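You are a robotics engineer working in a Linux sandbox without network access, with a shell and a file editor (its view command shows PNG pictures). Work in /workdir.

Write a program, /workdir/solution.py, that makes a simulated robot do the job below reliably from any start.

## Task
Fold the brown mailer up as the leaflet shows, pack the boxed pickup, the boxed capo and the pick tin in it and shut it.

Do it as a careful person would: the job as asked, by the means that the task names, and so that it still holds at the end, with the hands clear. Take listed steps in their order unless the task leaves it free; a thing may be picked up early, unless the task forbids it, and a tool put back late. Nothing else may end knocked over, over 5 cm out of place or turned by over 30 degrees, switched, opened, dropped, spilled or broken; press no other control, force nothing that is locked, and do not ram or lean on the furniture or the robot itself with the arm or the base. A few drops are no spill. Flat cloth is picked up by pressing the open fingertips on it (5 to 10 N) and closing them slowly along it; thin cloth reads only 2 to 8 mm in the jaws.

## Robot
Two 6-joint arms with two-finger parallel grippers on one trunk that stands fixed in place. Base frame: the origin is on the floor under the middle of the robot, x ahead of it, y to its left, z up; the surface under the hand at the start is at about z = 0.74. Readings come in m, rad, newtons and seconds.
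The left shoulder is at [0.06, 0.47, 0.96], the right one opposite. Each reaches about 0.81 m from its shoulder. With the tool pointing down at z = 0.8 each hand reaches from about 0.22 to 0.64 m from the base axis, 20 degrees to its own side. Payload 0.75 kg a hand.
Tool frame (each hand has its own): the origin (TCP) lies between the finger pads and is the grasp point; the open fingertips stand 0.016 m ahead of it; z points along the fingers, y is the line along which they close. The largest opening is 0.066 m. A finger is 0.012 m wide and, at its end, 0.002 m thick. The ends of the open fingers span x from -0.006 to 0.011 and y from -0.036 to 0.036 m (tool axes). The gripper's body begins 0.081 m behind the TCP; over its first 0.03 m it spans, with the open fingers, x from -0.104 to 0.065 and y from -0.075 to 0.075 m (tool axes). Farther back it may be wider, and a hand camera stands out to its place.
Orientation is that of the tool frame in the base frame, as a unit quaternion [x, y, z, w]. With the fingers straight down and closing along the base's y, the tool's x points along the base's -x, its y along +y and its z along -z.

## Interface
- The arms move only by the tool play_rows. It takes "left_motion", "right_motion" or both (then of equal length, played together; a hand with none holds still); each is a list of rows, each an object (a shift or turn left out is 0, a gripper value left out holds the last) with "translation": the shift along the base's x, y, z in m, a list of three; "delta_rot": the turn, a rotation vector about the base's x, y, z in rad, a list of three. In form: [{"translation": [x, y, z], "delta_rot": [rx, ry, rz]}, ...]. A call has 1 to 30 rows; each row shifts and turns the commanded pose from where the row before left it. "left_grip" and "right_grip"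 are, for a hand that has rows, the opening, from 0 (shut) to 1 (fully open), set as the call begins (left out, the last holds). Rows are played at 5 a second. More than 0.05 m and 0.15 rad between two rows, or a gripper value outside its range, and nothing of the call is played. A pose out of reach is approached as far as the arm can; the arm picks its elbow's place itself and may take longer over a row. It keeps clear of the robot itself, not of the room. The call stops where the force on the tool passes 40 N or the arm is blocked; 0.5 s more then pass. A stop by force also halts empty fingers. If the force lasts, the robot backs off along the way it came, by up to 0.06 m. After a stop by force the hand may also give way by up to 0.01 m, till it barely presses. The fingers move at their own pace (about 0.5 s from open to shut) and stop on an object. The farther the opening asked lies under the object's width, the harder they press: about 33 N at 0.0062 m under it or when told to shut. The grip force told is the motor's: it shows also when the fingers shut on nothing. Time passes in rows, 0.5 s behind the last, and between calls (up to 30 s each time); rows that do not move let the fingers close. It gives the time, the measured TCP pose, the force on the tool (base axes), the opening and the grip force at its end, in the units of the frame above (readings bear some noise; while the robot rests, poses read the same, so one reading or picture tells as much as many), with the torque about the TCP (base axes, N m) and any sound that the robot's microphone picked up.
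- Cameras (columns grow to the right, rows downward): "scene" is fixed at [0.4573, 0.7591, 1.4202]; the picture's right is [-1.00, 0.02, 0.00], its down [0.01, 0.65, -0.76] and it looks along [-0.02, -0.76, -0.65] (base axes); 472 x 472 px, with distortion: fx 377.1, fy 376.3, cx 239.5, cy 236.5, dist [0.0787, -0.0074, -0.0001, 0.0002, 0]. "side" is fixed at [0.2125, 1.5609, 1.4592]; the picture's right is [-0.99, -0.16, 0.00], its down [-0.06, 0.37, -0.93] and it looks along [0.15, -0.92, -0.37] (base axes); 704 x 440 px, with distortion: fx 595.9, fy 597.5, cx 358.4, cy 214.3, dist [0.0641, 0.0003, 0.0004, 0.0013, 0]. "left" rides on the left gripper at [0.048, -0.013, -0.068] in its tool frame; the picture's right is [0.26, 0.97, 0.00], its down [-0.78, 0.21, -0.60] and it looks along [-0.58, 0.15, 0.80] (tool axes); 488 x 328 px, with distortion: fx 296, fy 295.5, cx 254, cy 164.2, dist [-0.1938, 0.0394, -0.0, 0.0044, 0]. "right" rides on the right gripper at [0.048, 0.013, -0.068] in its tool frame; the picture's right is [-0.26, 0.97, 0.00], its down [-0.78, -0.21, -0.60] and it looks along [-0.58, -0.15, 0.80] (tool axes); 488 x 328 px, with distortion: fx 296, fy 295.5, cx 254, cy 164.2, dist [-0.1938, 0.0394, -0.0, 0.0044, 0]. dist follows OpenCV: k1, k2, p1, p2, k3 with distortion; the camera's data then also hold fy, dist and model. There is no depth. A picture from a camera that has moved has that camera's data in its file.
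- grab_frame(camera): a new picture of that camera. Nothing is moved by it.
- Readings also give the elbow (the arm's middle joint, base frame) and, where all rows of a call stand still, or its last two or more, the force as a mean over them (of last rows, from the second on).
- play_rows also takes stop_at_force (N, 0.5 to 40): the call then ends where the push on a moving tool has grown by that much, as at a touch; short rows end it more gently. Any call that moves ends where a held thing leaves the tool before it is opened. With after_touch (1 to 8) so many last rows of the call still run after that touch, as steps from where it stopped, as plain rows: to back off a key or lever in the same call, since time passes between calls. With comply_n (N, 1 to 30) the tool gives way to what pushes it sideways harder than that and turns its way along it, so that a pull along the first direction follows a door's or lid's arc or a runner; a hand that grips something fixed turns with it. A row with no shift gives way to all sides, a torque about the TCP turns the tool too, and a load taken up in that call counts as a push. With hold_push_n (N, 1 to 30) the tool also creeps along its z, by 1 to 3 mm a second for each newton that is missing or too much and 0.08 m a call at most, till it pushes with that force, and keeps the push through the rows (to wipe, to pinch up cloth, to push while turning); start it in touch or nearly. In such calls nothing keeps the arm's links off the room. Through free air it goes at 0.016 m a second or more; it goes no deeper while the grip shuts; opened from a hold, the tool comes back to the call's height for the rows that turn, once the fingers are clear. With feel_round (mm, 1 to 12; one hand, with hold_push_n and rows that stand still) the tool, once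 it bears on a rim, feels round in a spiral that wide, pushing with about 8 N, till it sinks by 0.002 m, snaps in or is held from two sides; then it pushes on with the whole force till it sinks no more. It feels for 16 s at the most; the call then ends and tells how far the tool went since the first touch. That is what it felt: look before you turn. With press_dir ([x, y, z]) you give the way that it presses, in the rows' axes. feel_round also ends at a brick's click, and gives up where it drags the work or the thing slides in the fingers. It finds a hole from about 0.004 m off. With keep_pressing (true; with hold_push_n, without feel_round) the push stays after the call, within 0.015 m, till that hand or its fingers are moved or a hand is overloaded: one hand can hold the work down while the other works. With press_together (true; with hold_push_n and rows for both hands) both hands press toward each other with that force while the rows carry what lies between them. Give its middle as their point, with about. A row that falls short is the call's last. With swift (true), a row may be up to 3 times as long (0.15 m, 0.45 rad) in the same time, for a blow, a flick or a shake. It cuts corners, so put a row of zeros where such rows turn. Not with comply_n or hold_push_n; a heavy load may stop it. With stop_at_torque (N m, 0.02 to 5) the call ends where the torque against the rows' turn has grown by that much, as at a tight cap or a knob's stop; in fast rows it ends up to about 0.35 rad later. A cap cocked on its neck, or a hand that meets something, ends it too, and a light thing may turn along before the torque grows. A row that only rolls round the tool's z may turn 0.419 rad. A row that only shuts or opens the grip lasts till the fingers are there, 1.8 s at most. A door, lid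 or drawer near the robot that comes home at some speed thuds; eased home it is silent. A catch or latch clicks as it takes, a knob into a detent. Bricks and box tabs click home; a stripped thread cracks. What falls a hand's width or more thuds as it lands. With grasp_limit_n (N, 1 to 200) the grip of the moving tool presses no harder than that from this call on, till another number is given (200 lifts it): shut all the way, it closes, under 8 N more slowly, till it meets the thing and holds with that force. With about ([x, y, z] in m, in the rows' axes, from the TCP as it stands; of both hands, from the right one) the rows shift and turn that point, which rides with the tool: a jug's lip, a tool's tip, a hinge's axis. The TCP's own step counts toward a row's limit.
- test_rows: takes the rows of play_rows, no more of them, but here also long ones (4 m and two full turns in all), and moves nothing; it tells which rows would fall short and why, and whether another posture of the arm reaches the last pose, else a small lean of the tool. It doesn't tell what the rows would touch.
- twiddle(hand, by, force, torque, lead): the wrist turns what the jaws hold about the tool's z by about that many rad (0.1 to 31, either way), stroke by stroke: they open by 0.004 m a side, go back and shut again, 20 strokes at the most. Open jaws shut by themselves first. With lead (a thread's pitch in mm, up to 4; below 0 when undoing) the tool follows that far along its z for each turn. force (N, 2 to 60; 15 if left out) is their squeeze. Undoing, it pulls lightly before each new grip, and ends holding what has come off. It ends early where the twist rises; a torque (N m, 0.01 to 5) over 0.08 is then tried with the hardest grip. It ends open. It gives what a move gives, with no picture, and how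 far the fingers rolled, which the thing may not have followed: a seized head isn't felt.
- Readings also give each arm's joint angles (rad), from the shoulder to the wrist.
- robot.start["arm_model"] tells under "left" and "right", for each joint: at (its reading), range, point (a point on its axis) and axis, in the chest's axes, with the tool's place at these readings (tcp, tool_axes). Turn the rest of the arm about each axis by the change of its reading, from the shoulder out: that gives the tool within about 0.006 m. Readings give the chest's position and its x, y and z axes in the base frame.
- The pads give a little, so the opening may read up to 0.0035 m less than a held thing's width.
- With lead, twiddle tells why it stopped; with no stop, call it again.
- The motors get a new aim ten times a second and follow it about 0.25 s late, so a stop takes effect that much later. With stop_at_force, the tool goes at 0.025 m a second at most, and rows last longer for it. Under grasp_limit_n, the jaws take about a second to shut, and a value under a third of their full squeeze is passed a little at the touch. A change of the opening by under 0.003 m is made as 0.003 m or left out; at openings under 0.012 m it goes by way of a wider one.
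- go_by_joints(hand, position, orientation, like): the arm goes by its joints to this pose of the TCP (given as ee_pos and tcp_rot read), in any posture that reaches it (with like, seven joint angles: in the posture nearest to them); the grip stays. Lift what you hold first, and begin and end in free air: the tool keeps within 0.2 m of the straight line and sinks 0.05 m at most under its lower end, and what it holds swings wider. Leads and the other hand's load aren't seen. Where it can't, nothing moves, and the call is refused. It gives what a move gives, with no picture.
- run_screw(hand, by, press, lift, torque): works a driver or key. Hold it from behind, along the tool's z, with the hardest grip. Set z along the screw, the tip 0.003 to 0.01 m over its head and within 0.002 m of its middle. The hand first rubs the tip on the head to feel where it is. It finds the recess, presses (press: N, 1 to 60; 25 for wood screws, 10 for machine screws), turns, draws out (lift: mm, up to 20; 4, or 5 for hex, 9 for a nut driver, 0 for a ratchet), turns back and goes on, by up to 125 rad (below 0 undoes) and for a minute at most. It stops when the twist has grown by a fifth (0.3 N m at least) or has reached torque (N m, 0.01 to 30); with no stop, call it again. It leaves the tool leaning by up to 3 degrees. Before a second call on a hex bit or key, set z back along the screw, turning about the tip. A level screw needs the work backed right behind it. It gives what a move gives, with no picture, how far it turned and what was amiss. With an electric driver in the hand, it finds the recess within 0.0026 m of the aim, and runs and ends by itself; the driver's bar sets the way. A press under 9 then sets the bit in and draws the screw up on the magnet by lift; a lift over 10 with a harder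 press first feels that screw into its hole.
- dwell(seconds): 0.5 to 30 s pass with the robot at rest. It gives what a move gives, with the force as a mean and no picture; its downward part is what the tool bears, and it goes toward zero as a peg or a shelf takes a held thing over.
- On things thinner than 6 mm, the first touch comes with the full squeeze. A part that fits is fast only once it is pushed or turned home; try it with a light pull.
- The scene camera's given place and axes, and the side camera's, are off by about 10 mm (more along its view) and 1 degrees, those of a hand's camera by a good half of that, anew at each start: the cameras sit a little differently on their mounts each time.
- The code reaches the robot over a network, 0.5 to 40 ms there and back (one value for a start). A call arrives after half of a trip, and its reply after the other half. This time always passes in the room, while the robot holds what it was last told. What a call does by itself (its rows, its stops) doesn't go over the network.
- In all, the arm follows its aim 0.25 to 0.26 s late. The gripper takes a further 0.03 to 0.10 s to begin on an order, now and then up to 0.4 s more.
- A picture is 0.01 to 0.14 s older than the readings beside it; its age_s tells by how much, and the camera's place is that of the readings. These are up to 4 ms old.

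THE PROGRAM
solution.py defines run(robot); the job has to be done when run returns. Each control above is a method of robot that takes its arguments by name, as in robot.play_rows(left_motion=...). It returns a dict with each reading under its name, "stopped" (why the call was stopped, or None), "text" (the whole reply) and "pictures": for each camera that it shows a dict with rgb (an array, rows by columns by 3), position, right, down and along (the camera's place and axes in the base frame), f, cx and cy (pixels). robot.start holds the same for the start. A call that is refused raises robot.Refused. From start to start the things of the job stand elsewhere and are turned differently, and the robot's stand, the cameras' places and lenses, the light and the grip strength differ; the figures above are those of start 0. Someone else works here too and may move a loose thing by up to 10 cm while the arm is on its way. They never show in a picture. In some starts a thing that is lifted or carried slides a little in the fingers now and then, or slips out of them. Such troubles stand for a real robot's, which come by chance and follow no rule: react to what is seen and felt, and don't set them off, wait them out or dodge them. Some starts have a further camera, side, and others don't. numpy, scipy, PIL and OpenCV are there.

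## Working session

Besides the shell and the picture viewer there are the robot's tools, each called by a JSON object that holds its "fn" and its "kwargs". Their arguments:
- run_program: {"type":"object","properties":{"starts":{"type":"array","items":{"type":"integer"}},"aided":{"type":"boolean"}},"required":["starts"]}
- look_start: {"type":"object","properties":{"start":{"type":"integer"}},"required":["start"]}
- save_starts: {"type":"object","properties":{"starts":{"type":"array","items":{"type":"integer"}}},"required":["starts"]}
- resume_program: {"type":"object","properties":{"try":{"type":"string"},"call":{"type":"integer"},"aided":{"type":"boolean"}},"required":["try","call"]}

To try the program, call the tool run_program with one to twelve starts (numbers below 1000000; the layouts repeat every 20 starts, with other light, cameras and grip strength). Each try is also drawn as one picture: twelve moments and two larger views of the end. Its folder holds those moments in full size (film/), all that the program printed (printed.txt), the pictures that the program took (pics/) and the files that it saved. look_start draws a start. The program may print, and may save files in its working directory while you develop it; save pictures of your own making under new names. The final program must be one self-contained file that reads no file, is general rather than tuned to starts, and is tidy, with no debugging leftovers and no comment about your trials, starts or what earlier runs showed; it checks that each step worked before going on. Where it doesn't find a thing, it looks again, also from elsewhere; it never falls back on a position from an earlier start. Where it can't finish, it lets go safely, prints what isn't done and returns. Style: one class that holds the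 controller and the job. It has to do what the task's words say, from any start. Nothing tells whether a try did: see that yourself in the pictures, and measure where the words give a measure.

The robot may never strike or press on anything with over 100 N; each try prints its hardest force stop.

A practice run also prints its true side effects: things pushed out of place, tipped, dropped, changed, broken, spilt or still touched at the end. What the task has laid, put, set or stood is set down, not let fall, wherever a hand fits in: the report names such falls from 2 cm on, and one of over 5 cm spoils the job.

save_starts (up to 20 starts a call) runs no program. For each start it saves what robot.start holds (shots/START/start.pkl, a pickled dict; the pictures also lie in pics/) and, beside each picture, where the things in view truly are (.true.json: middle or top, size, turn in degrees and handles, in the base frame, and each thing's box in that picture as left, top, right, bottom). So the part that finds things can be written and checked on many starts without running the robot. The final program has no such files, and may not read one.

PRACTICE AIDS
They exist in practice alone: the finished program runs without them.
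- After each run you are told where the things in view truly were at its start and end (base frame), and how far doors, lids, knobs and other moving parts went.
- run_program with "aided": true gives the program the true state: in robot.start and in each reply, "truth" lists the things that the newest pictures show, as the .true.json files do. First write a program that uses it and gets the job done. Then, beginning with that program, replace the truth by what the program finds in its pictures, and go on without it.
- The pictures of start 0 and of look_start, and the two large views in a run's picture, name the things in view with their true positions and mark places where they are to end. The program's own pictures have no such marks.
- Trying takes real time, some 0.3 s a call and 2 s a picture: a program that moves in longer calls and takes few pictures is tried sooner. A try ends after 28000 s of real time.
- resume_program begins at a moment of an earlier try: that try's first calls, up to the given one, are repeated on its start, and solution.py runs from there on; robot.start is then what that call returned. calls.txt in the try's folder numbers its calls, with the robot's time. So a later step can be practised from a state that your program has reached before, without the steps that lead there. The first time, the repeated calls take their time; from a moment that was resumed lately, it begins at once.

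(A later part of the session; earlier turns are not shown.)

View /workdir/tmp/a.png

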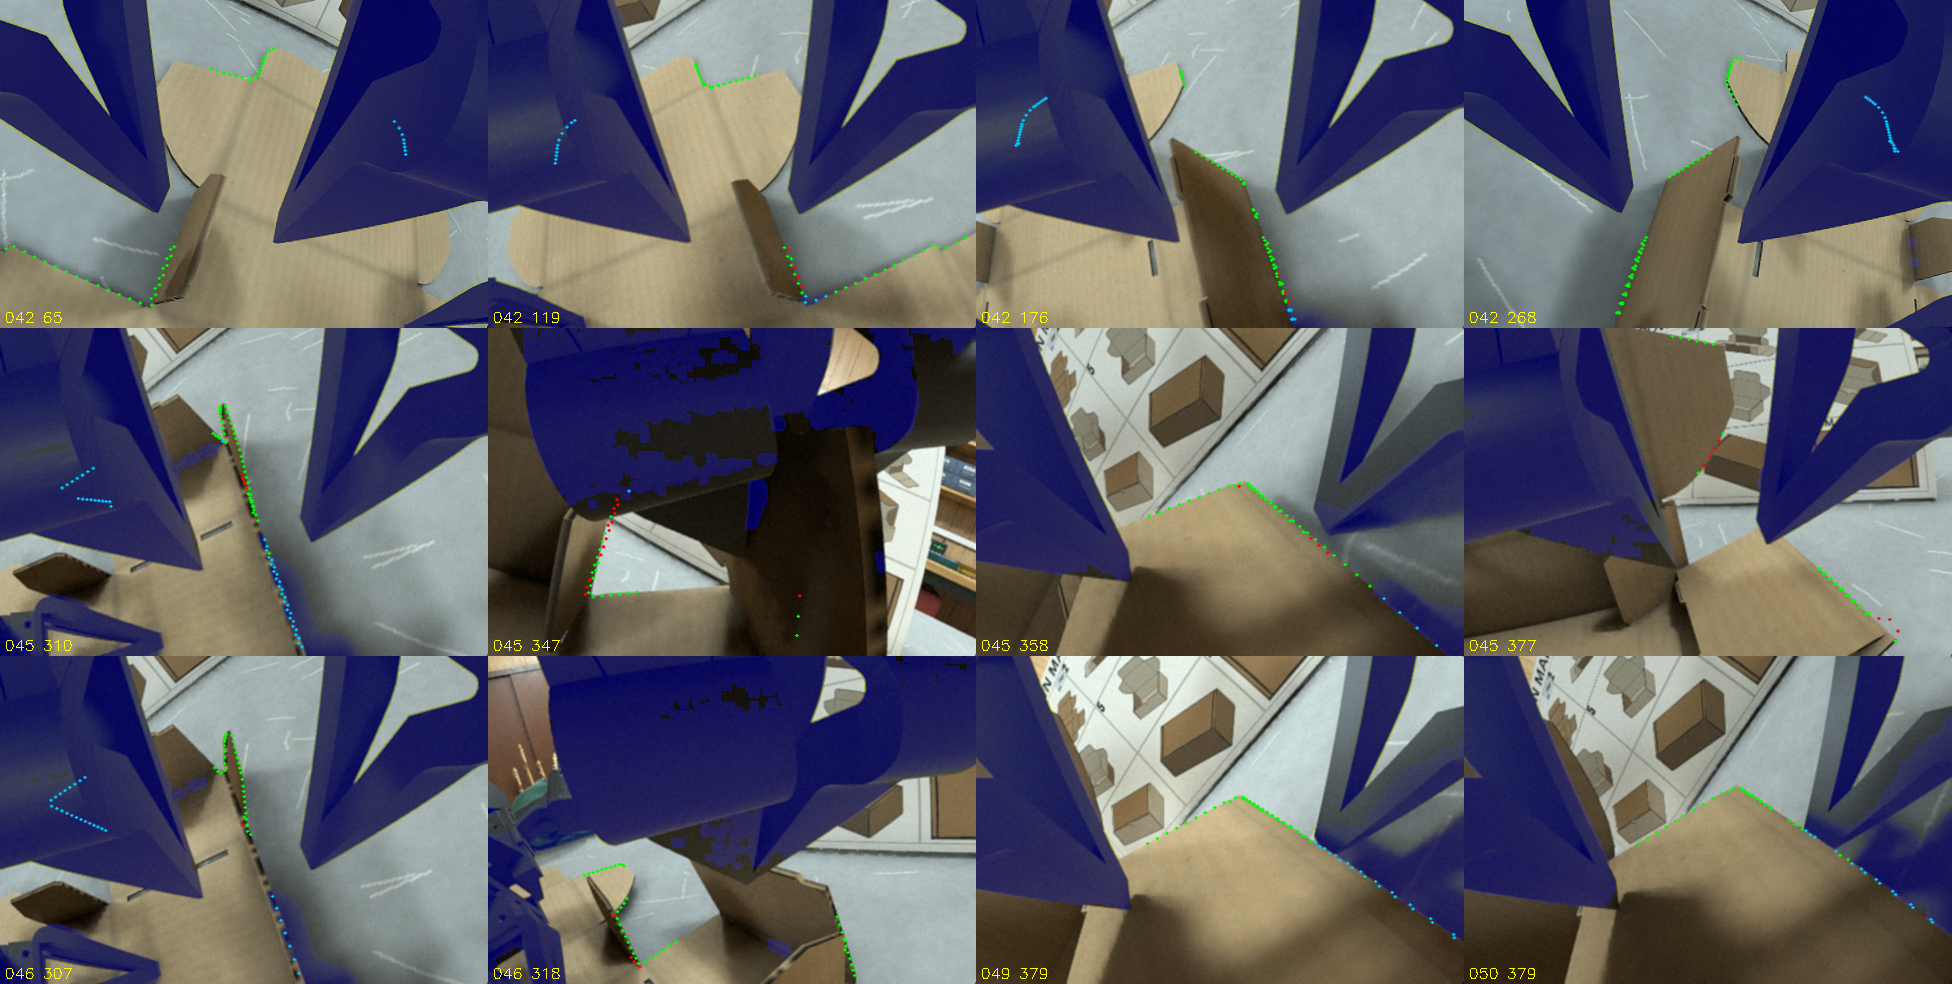

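```bash
cd /workdir && ls && ls src d2 && wc -l src/* d2/*.py && cat mk.sh go.sh
```

```text
d2
dev
go.sh
mk.sh
pics
runs
shots
solution.py
src
src_bak1
start0
tmp
d2:
ang.py
devsub.py
dry.py
j1.py
j2.py
lg.py
opt.py
sheet.py
tt.py
vl.py

src:
a2_sight.py
a_head.py
b2_see.py
b_arm.py
c_ops.py
  109 src/a2_sight.py
  184 src/a_head.py
   78 src/b2_see.py
  246 src/b_arm.py
  309 src/c_ops.py
   10 d2/ang.py
   65 d2/devsub.py
   80 d2/dry.py
   62 d2/j1.py
   30 d2/j2.py
   13 d2/lg.py
   62 d2/opt.py
   20 d2/sheet.py
   13 d2/tt.py
   37 d2/vl.py
 1318 total
(cat src/a_head.py src/a2_sight.py src/b_arm.py src/b2_see.py src/c_ops.py d2/devsub.py d2/$1.py) > solution.py
# dry-run from the start, then build with RESUME on
j=${J:-j1}
sed -i 's/RESUME=(/RESUME=None and (/' d2/$j.py; sh mk.sh $j; python3 d2/dry.py -v "$@"; sed -i 's/RESUME=None and /RESUME=/' d2/$j.py; sh mk.sh $j
```

```bash
cd /workdir && cat src/a_head.py src/a2_sight.py
```

```text
"""Fold a roll-end mailer from its flat blank, pack three goods in it and shut it.

Lengths are in mm and angles in degrees, but joint angles in rad. A pose is a 4 x 4 matrix; a hand's
pose has the tool's axes and its origin between the fingertips. The mailer's frame lies on the table
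under the middle of its floor, with y toward the lid.
"""
import functools
import re

import cv2
import numpy as np
from scipy.ndimage import map_coordinates
from scipy.spatial import cKDTree
from scipy.spatial.transform import Rotation

X, Y, UP = np.eye(3)
HANDS = ('left', 'right')
SIDE = {'left': -1, 'right': 1}
OTHER = {'left': 'right', 'right': 'left'}
TABLE = 740.0
OPEN = 66.0
PACK_SLANT = 19
SHUT_SLANT = 12


class Trouble(Exception):
    """A step did not work."""


def unit(v):
    v = np.asarray(v, float)
    return v / np.linalg.norm(v, axis=-1, keepdims=True)


def cos_sin(angle):
    return np.cos(np.radians(angle)), np.sin(np.radians(angle))


def pose_of(rot=np.eye(3), origin=(0, 0, 0)):
    shape = np.broadcast_shapes(np.shape(rot)[:-2], np.shape(origin)[:-1])
    pose = np.zeros(shape + (4, 4))
    pose[..., :3, :3], pose[..., :3, 3], pose[..., 3, 3] = rot, origin, 1
    return pose


def shift(*by):
    return pose_of(origin=np.asarray(by[0] if len(by) == 1 else by, float))


def spin(axis, angle, about=(0, 0, 0)):
    """The turn by an angle about a line."""
    c, s = cos_sin(np.asarray(angle)[..., None, None])
    cross = np.cross(np.eye(3), unit(axis))
    rot = np.eye(3) + s * cross + (1 - c) * cross @ cross
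    return pose_of(rot, np.asarray(about, float) - rot @ np.asarray(about, float))


def apply(pose, points):
    return np.asarray(points, float) @ np.swapaxes(pose[..., :3, :3], -1, -2) + (
        pose[..., None, :3, 3] if pose.ndim > 2 else pose[:3, 3])


def inverse(pose):
    return np.linalg.inv(pose)


def turn_between(a, b):
    return Rotation.from_matrix(b[:3, :3] @ a[:3, :3].T).as_rotvec()


def blend(a, b, part):
    rot = Rotation.from_rotvec(turn_between(a, b) * part).as_matrix() @ a[:3, :3]
    return pose_of(rot, a[:3, 3] + part * (b[:3, 3] - a[:3, 3]))


def on_table(x, y, yaw):
    return shift(np.stack([x, y, np.full(np.shape(x), TABLE)], -1)) @ spin(UP, yaw)


def spot_of(pose):
    return np.array([pose[0, 3], pose[1, 3], np.degrees(np.arctan2(pose[1, 0], pose[0, 0]))])


def hand_pose(tip, camera, lean=0, toward=0):
    """Fingers down with the camera's side at one bearing, then leant toward another."""
    x = np.array([*cos_sin(camera), 0])
    upright = pose_of(np.c_[x, np.cross(-UP, x), -UP])
    return shift(tip) @ spin([*cos_sin(toward + 90), 0], lean) @ upright


# The blank: for each panel its parent, a point of its crease, the way it points and its outline.
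def oblong(x0, x1, y0, y1):
    return [(x0, y0), (x1, y0), (x1, y1), (x0, y1)]


def cut_out():
    ear = [(100, 64.3), (153.5, 64.3), (158.5, 69), (158.5, 113), (133, 126), (100, 128.3)]
    wing = [(92.8, 133), (102, 134.5), (112, 138.7), (122, 145.5), (132, 155.5), (143, 169), (153, 183.5),
            (153, 222.3), (92.8, 243.5)]
    tuck = [(88, 250.2), (87.6, 292), (85.3, 301), (80, 308), (71, 312.3)]
    panels = {
        'floor': (None, (0, 0), (0, 1), oblong(-103.2, 103.2, -61.6, 61.6)),
        'front': ('floor', (0, -61.6), (0, -1), oblong(-100, 100, -130.7, -61.6)),
        'back': ('floor', (0, 61.6), (0, 1), oblong(-100, 100, 61.6, 130.5)),
        'lid': ('back', (0, 130.5), (0, 1), oblong(-92.8, 92.8, 130.5, 250.2)),
        'tuck': ('lid', (0, 250.2), (0, 1), tuck + [(-x, y) for x, y in tuck[::-1]])}
    for name, side in SIDE.items():
        for part, parent, crease, outline in (
                ('front ear', 'front', 100, np.multiply(ear, (1, -1))), ('back ear', 'back', 100, ear),
                ('wing', 'lid', 92.8, wing), ('outer', 'floor', 103.2, oblong(103.2, 172.6, -63, 63)),
                ('top', name + ' outer', 172.6, oblong(172.6, 179.1, -58.6, 58.6)),
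                ('inner', name + ' top', 179.1, [(179.1, -58.5), (247.3, -56.2), (247.3, 56.2), (179.1, 58.5)])):
            panels[f'{name} {part}'] = parent, (side * crease, 0), (side, 0), np.multiply(outline, (side, 1))
    return panels


def grid(low, high, step):
    axes = [np.linspace(a, b, int(np.ceil((b - a) / step)) + 1) for a, b in zip(low, high)]
    return np.stack(np.meshgrid(*axes), -1).reshape(-1, len(axes))


def fill(outline):
    """Points spread over a panel."""
    outline = np.array(outline, np.float32)
    inside = [p for p in grid(outline.min(0), outline.max(0), 9) if cv2.pointPolygonTest(outline, p, True) > -2]
    return np.c_[inside, np.full(len(inside), CARD / 2)]


CARD = 3.0
PANELS = cut_out()
PANEL_POINTS = {name: fill(panel[3]) for name, panel in PANELS.items()}


def crease(name, angle):
    """What folding a panel by an angle does to it, in the axes of the flat blank."""
    _, point, way, _ = PANELS[name]
    return spin(np.cross([*way, 0], UP), angle, [*point, CARD / 2])


def panel_poses(folds):
    poses = {None: np.eye(4)}
    for name, (parent, *_) in PANELS.items():
        poses[name] = poses[parent] @ crease(name, folds[name]) if folds.get(name) else poses[parent]
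    return poses


@functools.lru_cache(64)
def stacked_poses(angles):
    poses = panel_poses(dict(zip(PANELS, angles)))
    return np.array([poses[name] for name in PANELS])


def grip_at(x, y, bearing, camera):
    """A pinch on the flat blank: the fingers point along a bearing, the camera to their left (1) or right (-1)."""
    along = np.array([*cos_sin(bearing), 0])
    side = camera * np.cross(UP, along)
    return pose_of(np.c_[side, np.cross(along, side), along], (x, y, CARD / 2))


# The arms: waist, shoulder, elbow, forearm roll, wrist pitch and wrist roll.
TCP_TO_TIP = shift(2.5, 0, 16)
WRIST_TO_TOOL = np.array([[0, 0, 1.0], [0, 1, 0], [-1, 0, 0]])
JOINT_STIFFNESS = np.array([75, 265, 227, 14, 37, 14.0]) * 1000
JOINT_SAG = np.array([0, 0.042, 0.021, 0.07, 0.055, 0]) / 1000
JOINT_FRICTION = np.array([0.0028, 0, 0.0073, 0.0027, 0.0034, 0.003])
SHOULDER_FRICTION = 0.03 / 1000
BEYOND_REACH = -0.1
PLATFORM_EDGE, PLATFORM_TOP = 180, 833
GRIPPER_BLOCKS = np.array([((-27, -76, -118), (23, 76, -91)), ((35, -34, -108), (60, 34, -84)),
                           ((-118, -30, -153), (-27, 30, -106)), ((-35, -35, -246), (30, 35, -118))], float)
GRIPPER_CORNERS = np.array([(x, y, z) for block in GRIPPER_BLOCKS
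                            for x in block[:, 0] for y in block[:, 1] for z in block[:, 2]])

GRIPPER_BODY = np.vstack([grid(*block, 18) for block in GRIPPER_BLOCKS])
CLEARANCE = 24
ARM_ERRORS = np.r_[np.radians([1, 1, 1, 2, 2, 1.5]), 8, 8, 8, np.radians([1, 1, 1])]
CAMERA_SHAKE = np.r_[0.7, 0.7, 0.7, np.radians([0.2, 0.2, 0.2])]
EDGE_NOISE = 1.5


def gripper_points(width):
    fingers = [(x * (6 + back / 3), side * (width / 2 + outer * back * 0.3), -back)
               for back in range(0, 73, 12) for x in (-1, 1) for side in (-1, 1) for outer in (0, 1)]
    return np.vstack([GRIPPER_BODY, fingers])


# Pictures.
def nudge(by):
    """A small shift (mm) and turn (rad)."""
    return pose_of(cv2.Rodrigues(np.array(by[3:6], float))[0], by[:3])


def camera_of(picture):
    rot = Rotation.from_matrix(np.c_[picture['right'], picture['down'], picture['along']]).as_matrix()
    return pose_of(rot, np.array(picture['position']) * 1000)


def project(picture, points):
    """The pixels of points that are given in the camera's axes."""
    x, y = np.moveaxis(points[..., :2] / np.maximum(points[..., 2:], 1), -1, 0)
    k1, k2, p1, p2, k3 = picture['dist']
    r = np.minimum(x * x + y * y, 2)
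    grow = 1 + r * (k1 + r * (k2 + r * k3))
    return np.stack([picture['f'] * (x * grow + 2 * p1 * x * y + p2 * (r + 2 * x * x)) + picture['cx'],
                     picture['fy'] * (y * grow + p1 * (r + 2 * y * y) + 2 * p2 * x * y) + picture['cy']], -1)


def sample(layer, pixels):
    """A map's values at pixels; NaN off the picture."""
    return map_coordinates(layer, [pixels[..., 1], pixels[..., 0]], order=1, cval=np.nan)


def in_frame(picture, pixels, margin=6):
    return ((pixels > margin) & (pixels < np.subtract(picture['rgb'].shape[1::-1], margin))).all(-1)


def warmth_of(rgb):
    """How much redder than blue each pixel is, which tells card from table; NaN on the black grippers."""
    red, green, blue = np.moveaxis(cv2.GaussianBlur(rgb.astype(np.float32), (0, 0), 0.8), -1, 0)
    total = red + green + blue
    light = np.percentile(total, 75)
    black = ((total < 0.42 * light) & (red - blue < 0.1 * total + 4)).astype(np.uint8)
    black = cv2.dilate(cv2.morphologyEx(black, cv2.MORPH_OPEN, np.ones((5, 5))), np.ones((5, 5)))
    return np.where(black, np.nan, (red - blue) / (total + 12))


def sides_of(outline):
    """The corners of a convex outline, its sides and their outward normals."""
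    corners = cv2.convexHull(np.array(outline, np.float32))[:, 0].astype(float)
    sides = np.roll(corners, -1, 0) - corners
    return corners, sides, unit(sides[:, ::-1] * (1, -1))


def rim_points():
    """Points along the sides of all panels: their panel's number, their place and their outward direction."""
    found = [(number, (*(corner + part * side), CARD / 2), (*normal, 0))
             for number, sides in enumerate(PANEL_SIDES) for corner, side, normal in zip(*sides)
             for count in [int(np.hypot(*side) / 5)] for part in (np.arange(count) + 0.5) / max(count, 1)]
    return [np.array(column) for column in zip(*found)]


PANEL_SIDES = [sides_of(panel[3]) for panel in PANELS.values()]
RIM_PANEL, RIM_POINT, RIM_OUTWARD = rim_points()


def on_card(poses, rays):
    """Which rays from the origin meet one of the panels at these poses."""
    met = np.zeros(rays.shape[:-1], bool)
    for pose, (corners, _, normals) in zip(poses, PANEL_SIDES):
        eye, ways = -pose[:3, 3] @ pose[:3, :3], rays @ pose[:3, :3]
        far = (CARD / 2 - eye[2]) / (ways[..., 2:] + 1e-12)
        met |= (far[..., 0] > 0) & ((eye + far * ways)[..., :2] @ normals.T < (corners * normals).sum(1) + 1).all(-1)
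    return met


def placed(poses, panels, points):
    return np.einsum('nij,nj->ni', poses[panels, :3, :3], points) + poses[panels, :3, 3]


def skyline(picture, poses, blockers):
    """The points at which the panels stand out against what is behind them, and are not hidden by the arms.

    Gives each one's panel, its place on that panel and the outward direction in the picture.
    """
    rot, rays = poses[RIM_PANEL, :3, :3], placed(poses, RIM_PANEL, RIM_POINT)
    outward = np.einsum('nij,nj->ni', rot, RIM_OUTWARD)
    along = np.cross(outward, rot[:, :, 2])
    out = unit(np.cross(along, rays))
    out *= np.sign((out * outward).sum(1))[:, None]
    points = RIM_POINT + np.sign((out * rot[:, :, 2]).sum(1))[:, None] * UP * CARD / 2
    rays = placed(poses, RIM_PANEL, points)
    far = np.linalg.norm(rays, axis=1)
    pixels = project(picture, rays)
    tangents = project(picture, rays + along) - pixels
    keep = np.flatnonzero(in_frame(picture, pixels) & (np.hypot(*tangents.T) > 60 / far))
    keep = keep[~on_card(poses, rays[keep] + np.multiply.outer((0.007, 0.02), (out * far[:, None])[keep])).any(0)]
    depth = blockers @ unit(rays[keep]).T
    keep = keep[~(((blockers ** 2).sum(1)[:, None] - depth ** 2 < 100) & (depth > 30) & (depth < far[keep])).any(0)]
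    normals = unit(tangents[keep, ::-1] * (1, -1))
    normals *= np.sign((normals * (project(picture, rays[keep] + out[keep]) - pixels[keep])).sum(1))[:, None]
    return RIM_PANEL[keep], points[keep], normals


def find_edges(warmth, pixels, normals, reach):
    """How far along each normal the card ends (NaN where it does not), and whether the place can be seen at all."""
    steps = np.arange(-reach - 4, reach + 5)
    lines = sample(warmth, pixels[:, None] + steps[:, None] * normals[:, None])
    drop = np.nan_to_num(lines[:, :-6] + lines[:, 1:-5] + 2 * lines[:, 2:-4] - 2 * lines[:, 4:-2] - lines[:, 5:-1] - lines[:, 6:]) / 4
    before, peak, after = drop[:, :-2], drop[:, 1:-1], drop[:, 2:]
    scores = np.minimum(peak, 0.1) * (peak >= np.maximum(before, after)) * (peak > 0.045) / (1 + (steps[4:-4] / reach) ** 2)
    best = np.arange(len(lines)), scores.argmax(1)
    fine = (before - after)[best] / np.minimum(2 * (before + after - 2 * peak)[best], -1e-9)
    return np.where(scores[best] > 0, steps[4:-4][best[1]] + fine, np.nan), ~np.isnan(lines[:, reach:reach + 9]).any(1)
```

```bash
cd /workdir && cat src/b_arm.py src/b2_see.py
```

```text
class MailerPacker:
    """The controller of both arms, and the job."""

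    def __init__(self, robot):
        self.robot = robot
        self.reading = robot.start
        self.shoulder, self.links, self.limits = {}, {}, {}
        for hand in HANDS:
            self.read_arm_model(hand, robot.start['arm_model'][hand])
        self.mount = {hand: inverse(self.read_pose(hand)) @ camera_of(robot.start['pictures'][hand]) for hand in HANDS}
        self.errors = {hand: np.zeros(12) for hand in HANDS}
        self.bias = {hand: np.zeros(6) for hand in HANDS}
        self.push = {hand: np.zeros(3) for hand in HANDS}
        self.sent, self.goal, self.aim, self.lag = {}, {}, {}, {}
        self.pinching, self.clicks = set(), 0
        self.box = np.eye(4)
        self.folds = dict.fromkeys(PANELS, 0.0)

    # ---- kinematics

    def read_arm_model(self, hand, model):
        chest = np.array(self.reading['chest position']) * 1000
        points = np.array(model['point']) * 1000 + chest
        tcp = np.array(model['tcp']) * 1000 + chest
        self.shoulder[hand] = points[1]
        self.links[hand] = np.linalg.norm([points[3] - points[1], points[5] - points[3], tcp - points[5]], axis=1)
        tool = Rotation.from_matrix(np.transpose(model['tool_axes'])).as_matrix()
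        zero = self.joints(hand, pose_of(tool, tcp) @ TCP_TO_TIP) - np.delete(model['at'], 2)
        self.limits[hand] = np.delete(model['range'], 2, axis=0) + (zero * [0, 1, 1, 0, 0, 0])[:, None]

    def joints(self, hand, pose):
        """The joint angles for poses of the fingertips; the elbow's is negative out of reach."""
        upper, fore, tool = self.links[hand]
        wrist = (pose @ inverse(TCP_TO_TIP))[..., :3, 3] - tool * pose[..., :3, 2] - self.shoulder[hand]
        far = np.linalg.norm(wrist, axis=-1)
        bend = np.arccos(np.clip((far ** 2 - upper ** 2 - fore ** 2) / (2 * upper * fore), -1, 1))
        waist = np.arctan2(wrist[..., 1], wrist[..., 0])
        dip = -np.arcsin(wrist[..., 2] / far) - np.arctan2(fore * np.sin(bend), upper + fore * np.cos(bend))
        forearm = spin(UP, np.degrees(waist)) @ spin(Y, np.degrees(dip + bend))
        m = np.swapaxes(forearm[..., :3, :3], -1, -2) @ pose[..., :3, :3] @ WRIST_TO_TOOL.T
        return np.stack([waist, dip, bend - np.maximum(0, far - upper - fore) / 100,
                         np.arctan2(m[..., 1, 0], -m[..., 2, 0]), np.arccos(np.clip(m[..., 0, 0], -1, 1)),
                         np.arctan2(m[..., 0, 1], m[..., 0, 2])], -1)

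    def chain(self, hand, joints):
        """The pose of the fingertips, and each joint's axis and place."""
        rot, place, axes, places = np.eye(3), self.shoulder[hand], [], []
        upper, fore, tool = self.links[hand]
        for axis, angle, length in zip((UP, Y, Y, X, Y, X), joints, (0, upper, fore, 0, 0, tool)):
            axes.append(rot @ axis)
            places.append(place)
            rot = rot @ cv2.Rodrigues(axis * angle)[0]
            place = place + length * rot[:, 0]
        return pose_of(rot @ WRIST_TO_TOOL, place) @ TCP_TO_TIP, np.array(axes), np.array(places)

    def slack(self, hand, poses):
        """How much room (about in rad) a run of poses leaves to the arm's limits and to its platform."""
        q = self.joints(hand, poses)
        q[..., 5] = np.unwrap(q[..., 5], axis=-1)
        low, high = self.limits[hand].T
        corners = apply(poses, GRIPPER_CORNERS)
        platform = np.maximum(corners[..., 0] - PLATFORM_EDGE, corners[..., 2] - PLATFORM_TOP).min(-1)
        return np.min([high[1] - q[..., 1], (q[..., 2] - 0.25) / 2, high[2] - q[..., 2], 2.4 - abs(q[..., 3]),
                       high[4] - q[..., 4], q[..., 4] - 0.1, high[5] - abs(q[..., 5]), (platform - 12) / 200],
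                      axis=(0, -1))

    # ---- readings

    def read_pose(self, hand):
        rot = Rotation.from_quat(self.reading[hand + '_tcp_rot']).as_matrix()
        return pose_of(rot, np.array(self.reading[hand + '_ee_pos']) * 1000) @ TCP_TO_TIP

    def read_joints(self, hand):
        return self.joints(hand, self.read_pose(hand))

    def tip(self, hand):
        """Where the fingertips truly are."""
        return self.chain(hand, self.read_joints(hand) + self.errors[hand][:6])[0]

    def width(self, hand):
        return self.reading[hand + '_gripper_width'] * 1000

    def call(self, control, **arguments):
        reply = getattr(self.robot, control)(**arguments)
        if 'left_ee_pos' in reply:
            self.reading = reply
        self.clicks += reply['text'].count('click')
        return reply

    def wait(self, seconds):
        self.call('dwell', seconds=seconds)

    # ---- motion

    def give(self, hand, joints):
        """Each joint's sag, the band in which its friction holds it, and its lever on the fingertips."""
        pose, axes, places = self.chain(hand, joints)
        weight = np.cross(axes, pose[:3, 3] - 116 * pose[:3, 2] - places)[:, 2]
        band = JOINT_FRICTION + SHOULDER_FRICTION * abs(weight) * np.eye(6)[1]
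        return weight * JOINT_SAG + self.bias[hand], band, np.cross(axes, pose[:3, 3] - places)

    def resume(self, hand, sent=None):
        """Take up control of a hand from where it stands; after a stop, the robot has aimed it to stay there."""
        joints = self.read_joints(hand)
        sag, band, _ = self.give(hand, joints)
        sent = self.chain(hand, joints + sag)[0] if sent is None else sent
        self.sent[hand], self.goal[hand], self.aim[hand] = sent, self.tip(hand), joints
        self.push[hand] = np.zeros(3)
        self.lag[hand] = np.clip((self.joints(hand, sent) - joints - sag) / band, -1, 1)

    def order(self, hand, pose, push):
        """The pose to send, so that the soft arm comes to a pose and pushes there with a force."""
        joints = self.joints(hand, pose) - self.errors[hand][:6]
        sag, band, levers = self.give(hand, joints)
        aim = joints + levers @ push / JOINT_STIFFNESS
        self.lag[hand] = np.clip(self.lag[hand] + (aim - self.aim[hand]) / 0.0012, -1, 1)
        self.goal[hand], self.aim[hand], self.push[hand] = pose, aim, push
        return self.chain(hand, aim + sag + band * self.lag[hand])[0]

    def rows_to(self, hand, pose, count):
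        a, b = self.sent[hand] @ inverse(TCP_TO_TIP), pose @ inverse(TCP_TO_TIP)
        self.sent[hand] = pose
        return [{'translation': ((b - a)[:3, 3] / count / 1000).tolist(),
                 'delta_rot': (turn_between(a, b) / count).tolist()}] * count

    def steps_between(self, a, b, step, turn):
        return int(np.ceil(max(np.linalg.norm((b - a)[:3, 3]) / step,
                               np.degrees(np.linalg.norm(turn_between(a, b))) / turn, 1e-6)))

    def move_hands(self, ways, step=25, turn=6, push=None, grip=None, squeeze=None, least=1):
        """Lead one hand or both through poses, of which each has as many; a push grows along the first leg."""
        plan = [{hand: (self.goal[hand], self.push[hand]) for hand in ways}]
        for leg in zip(*ways.values()):
            begin = plan[-1]
            count = max(least, *(self.steps_between(begin[hand][0], pose, step, turn) for hand, pose in zip(ways, leg)))
            for part in np.arange(1, count + 1) / count:
                plan.append({})
                for hand, pose in zip(ways, leg):
                    start, force = begin[hand]
                    pose = blend(start, pose, part)
                    if self.slack(hand, pose[None]) < BEYOND_REACH:
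                        raise Trouble(f'the {hand} hand cannot reach {pose[:3, 3].round()}')
                    plan[-1][hand] = pose, force if push is None else force + part * (np.asarray(push, float) - force)
        jaws = {} if grip is None else {'grasp_limit_n': squeeze or 200, **{hand + '_grip': grip / OPEN for hand in ways}}
        self.play(plan[1:], jaws)

    def play(self, plan, jaws, tries=4):
        """Play a list of poses and pushes. Card that only brushes past the jaws does not end it."""
        rows, places = {hand: [] for hand in plan[0]}, []
        for place, targets in enumerate(plan):
            orders = {hand: self.order(hand, *target) for hand, target in targets.items()}
            split = max(self.steps_between(self.sent[hand], pose, 46, 8.4) for hand, pose in orders.items())
            places += [place] * split
            for hand, pose in orders.items():
                rows[hand] += self.rows_to(hand, pose, split)
        for first in range(0, len(places), 30):
            motions = {hand + '_motion': rows[hand][first:first + 30] for hand in rows}
            stopped = self.call('play_rows', **motions, **jaws)['stopped']
            if stopped:
                for hand in rows:
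                    self.resume(hand)
                row = re.search(r'row (\d+).*left the tool', stopped)
                if not row or not tries or self.pinching & set(rows):
                    raise Trouble(f'the arm was stopped: {stopped}')
                return self.play(plan[places[min(first + int(row[1]), len(places)) - 1]:], jaws, tries - 1)

    def move(self, hand, *way, **how):
        self.move_hands({hand: way or [self.goal[hand]]}, **how)

    def correct(self, hand):
        """Take out what the model of sag and friction has missed."""
        if np.linalg.norm((self.tip(hand) - self.goal[hand])[:3, 3]) > 1:
            joints = self.read_joints(hand)
            error = self.aim[hand] - joints
            sag, band, _ = self.give(hand, joints)
            strain = self.joints(hand, self.sent[hand]) - joints - sag
            self.lag[hand] = np.where(abs(error) > 0.0015, np.sign(error), self.lag[hand])
            short = (np.sign(error) == np.sign(strain)) & (abs(strain) > band)
            self.bias[hand] += short * 0.6 * np.clip(strain - band * self.lag[hand], -0.005, 0.005)
            self.move(hand)

    def go_home(self, hand):
        pose = hand_pose((330, -300 * SIDE[hand], 950), 180)
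        tcp = pose @ inverse(TCP_TO_TIP)
        self.call('go_by_joints', hand=hand, position=(tcp[:3, 3] / 1000).tolist(),
                  orientation=Rotation.from_matrix(tcp[:3, :3]).as_quat().tolist())
        self.resume(hand, pose)

    def raised(self, hand, pose, height):
        """A pose over the given one that the arm can take, leaning more toward its shoulder if it must."""
        high = shift(UP * max(0, TABLE + height - pose[2, 3])) @ pose
        axis = np.cross(UP, self.shoulder[hand] - high[:3, 3])
        tries = np.array([spin(axis, angle, high[:3, 3]) @ high for angle in (0, 5, -5, 10, -10, 15, 20, 30, 40)])
        return tries[np.argmax(np.minimum(self.slack(hand, tries[:, None]), 0.06))]

    def route(self, hand, a, b, end):
        """Poses from here to an end by way of two others, turning the wrist the way that its joints allow."""
        qa, qb = self.joints(hand, a), self.joints(hand, b)
        count = max(int(abs(qb - qa).max() / 0.12) + 1, self.steps_between(a, b, 40, 90))
        across = [self.raised(hand, pose_of(self.chain(hand, qa + part * (qb - qa))[0][:3, :3], blend(a, b, part)[:3, 3]), 0)
                  for part in np.arange(1, count + 1) / count]
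        return np.array([blend(self.goal[hand], a, part) for part in (0, 0.3, 0.6, 1)] + across
                        + [blend(b, end, part) for part in (0.4, 0.7, 1)])

    def obstacles(self, hand):
        """The standing panels of the mailer, and the other hand."""
        poses, other = panel_poses(self.folds), OTHER[hand]
        card = np.vstack([apply(self.box @ poses[name], points) for name, points in PANEL_POINTS.items()])
        return cKDTree(np.vstack([card[card[:, 2] > TABLE + 12], apply(self.goal[other], gripper_points(self.width(other)))]))

    def crowding(self, hand, poses, obstacles, width):
        """How much nearer to things and to the arm's limits a route comes than its two ends make necessary."""
        points = apply(poses, gripper_points(width))
        room = np.minimum(obstacles.query(points, distance_upper_bound=CLEARANCE)[0].min(1), CLEARANCE)
        room = np.minimum(room, points[:, :len(GRIPPER_BODY), 2].min(1) - TABLE)
        gone = np.cumsum(np.r_[0, np.linalg.norm(np.diff(points[:, 0], axis=0), axis=1)]) / 4
        short = 0
        for have, enough in ((room, CLEARANCE), (self.slack(hand, poses[:, None]) * 250, 12)):
            need = np.minimum(np.minimum(have[0] + gone, have[-1] + gone[-1] - gone), enough)
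            short += (np.maximum(need - have - 2, 0) ** 2).sum()
        return short

    def travel(self, hand, pose, height=110, grip=None):
        """Go up, across and down to a pose, by a way round the mailer and the other hand."""
        corners = self.raised(hand, self.goal[hand], height), self.raised(hand, pose, height)
        obstacles, width = self.obstacles(hand), max(self.width(hand), grip or 0)
        random, detour, least = np.random.default_rng(0), np.zeros((2, 6)), np.inf
        trial = detour
        for _ in range(160):
            trial[:, 2] = np.maximum(trial[:, 2], 0)
            poses = self.route(hand, *(pose_of(Rotation.from_rotvec(by[3:] / 200).as_matrix() @ corner[:3, :3], corner[:3, 3] + by[:3])
                                       for corner, by in zip(corners, trial)), pose)
            crowding = self.crowding(hand, poses, obstacles, width)
            if crowding + (trial ** 2).sum() / 2000 < least:
                least, detour, way = crowding + (trial ** 2).sum() / 2000, trial, poses
                if crowding < 4:
                    break
            trial = detour + random.normal(0, random.choice((12, 30)), (2, 6)) * (random.random((2, 6)) < 0.5)
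        self.move(hand, *way[1:-3], step=40, turn=7.5, push=(0, 0, 0))
        self.move(hand, pose, step=30, grip=grip)

    def park(self, hand):
        y = max(330, self.box[1, 3] + 270) if hand == 'left' else -280
        self.travel(hand, hand_pose((350, y, 930), 180), height=150)

    # ---- seeing the mailer

    def arm_points(self, hand, pose, width):
        """Points spread over a gripper at a pose, and over its forearm."""
        _, _, places = self.chain(hand, self.joints(hand, pose))
        forearm = np.linspace(places[2], places[4], 20)[:, None] + 28 * np.vstack([np.eye(3), -np.eye(3)])
        return np.vstack([apply(pose, gripper_points(width)), forearm.reshape(-1, 3)])

    def snap(self, hand):
        """A picture of a hand's camera, with all that is needed to fit the mailer to it."""
        view = dict(self.call('grab_frame', camera=hand)['pictures'][hand], hand=hand)
        view['joints'] = self.joints(hand, camera_of(view) @ inverse(self.mount[hand]))
        view['warmth'] = warmth_of(view['rgb'])
        view['arms'] = np.vstack([self.arm_points(h, self.tip(h), self.width(h)) for h in HANDS])
        return view

    def camera(self, view, errors, shake=np.zeros(6)):
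        """Where a camera truly was, given its arm's errors: six of the joints and six of the mount."""
        hand = view['hand']
        return self.chain(hand, view['joints'] + errors[:6])[0] @ self.mount[hand] @ nudge(errors[6:] + shake)

    def belief(self):
        """All that is taken to be known, in the form that the fits work on."""
        return {'spot': spot_of(self.box), **{hand: self.errors[hand].copy() for hand in HANDS},
                **{panel: np.array([float(angle)]) for panel, angle in self.folds.items()}}

    def seen_panels(self, view, state):
        """The poses of all panels in a camera's axes."""
        camera = self.camera(view, state[view['hand']], state.get(id(view), np.zeros(6)))
        return inverse(camera) @ on_table(*state['spot']) @ stacked_poses(tuple(state[panel][0] for panel in PANELS))

    def slopes(self, view, state, spreads, panels, points, normals):
        """How far each skyline point moves outward in the picture when an unknown changes by its spread."""
        pixels = project(view, placed(self.seen_panels(view, state), panels, points))
        columns = []
        for name, spread in spreads.items():
            for change in np.diag(spread) / 100:
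                moved = pixels
                if name in (view['hand'], id(view), 'spot', *PANELS):
                    moved = project(view, placed(self.seen_panels(view, {**state, name: state[name] + change}), panels, points))
                columns.append(((moved - pixels) * normals).sum(1) * 100)
        return np.array(columns).T

    def match(self, view, state, reach):
        poses = self.seen_panels(view, state)
        arms = apply(inverse(self.camera(view, state[view['hand']])), view['arms'])
        panels, points, normals = skyline(view, poses, arms)
        return panels, points, normals, *find_edges(view['warmth'], project(view, placed(poses, panels, points)), normals, reach)

    def fit(self, views, state, spreads, reaches=(30, 20, 12, 8, 5, 4), shake=1):
        """Change the unknowns, each within about its spread, until the mailer's skyline matches the pictures."""
        spreads = {**{name: np.atleast_1d(spread) for name, spread in spreads.items()},
                   **{id(view): shake * CAMERA_SHAKE for view in views}}
        start = {**{id(view): np.zeros(6) for view in views}, **state}
        state, scale = dict(start), np.concatenate(list(spreads.values()))
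        change, ends = np.zeros(len(scale)), np.cumsum([len(spread) for spread in spreads.values()])
        for reach in reaches:
            slopes, gaps = [], []
            for view in views:
                panels, points, normals, gap, _ = self.match(view, state, reach)
                found = ~np.isnan(gap)
                slopes.append(self.slopes(view, state, spreads, panels[found], points[found], normals[found]))
                gaps.append(gap[found])
            slopes, gaps, step = np.vstack(slopes), np.concatenate(gaps), np.zeros(len(scale))
            for width in np.geomspace(reach, max(reach / 5, 0.8), 6):
                weights = 1 / (1 + ((gaps - slopes @ step) / width) ** 2) ** 2 / (EDGE_NOISE ** 2 + width ** 2)
                knowledge = slopes.T @ (slopes * weights[:, None]) + np.eye(len(scale))
                step = np.linalg.solve(knowledge, slopes.T @ (weights * gaps) - change)
            change += step
            state.update({name: start[name] + part for name, part in zip(spreads, np.split(change * scale, ends))})
        doubt = np.sqrt(np.diag(np.linalg.inv(knowledge))) * scale
        return state, dict(zip(spreads, np.split(doubt, ends)))

    def agreement(self, view, state):
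        """For each skyline point that can be seen, its panel and whether the picture has an edge there."""
        panels, _, _, gap, seen = self.match(view, state, 3)
        return panels[seen], abs(gap[seen]) < 2.2
```

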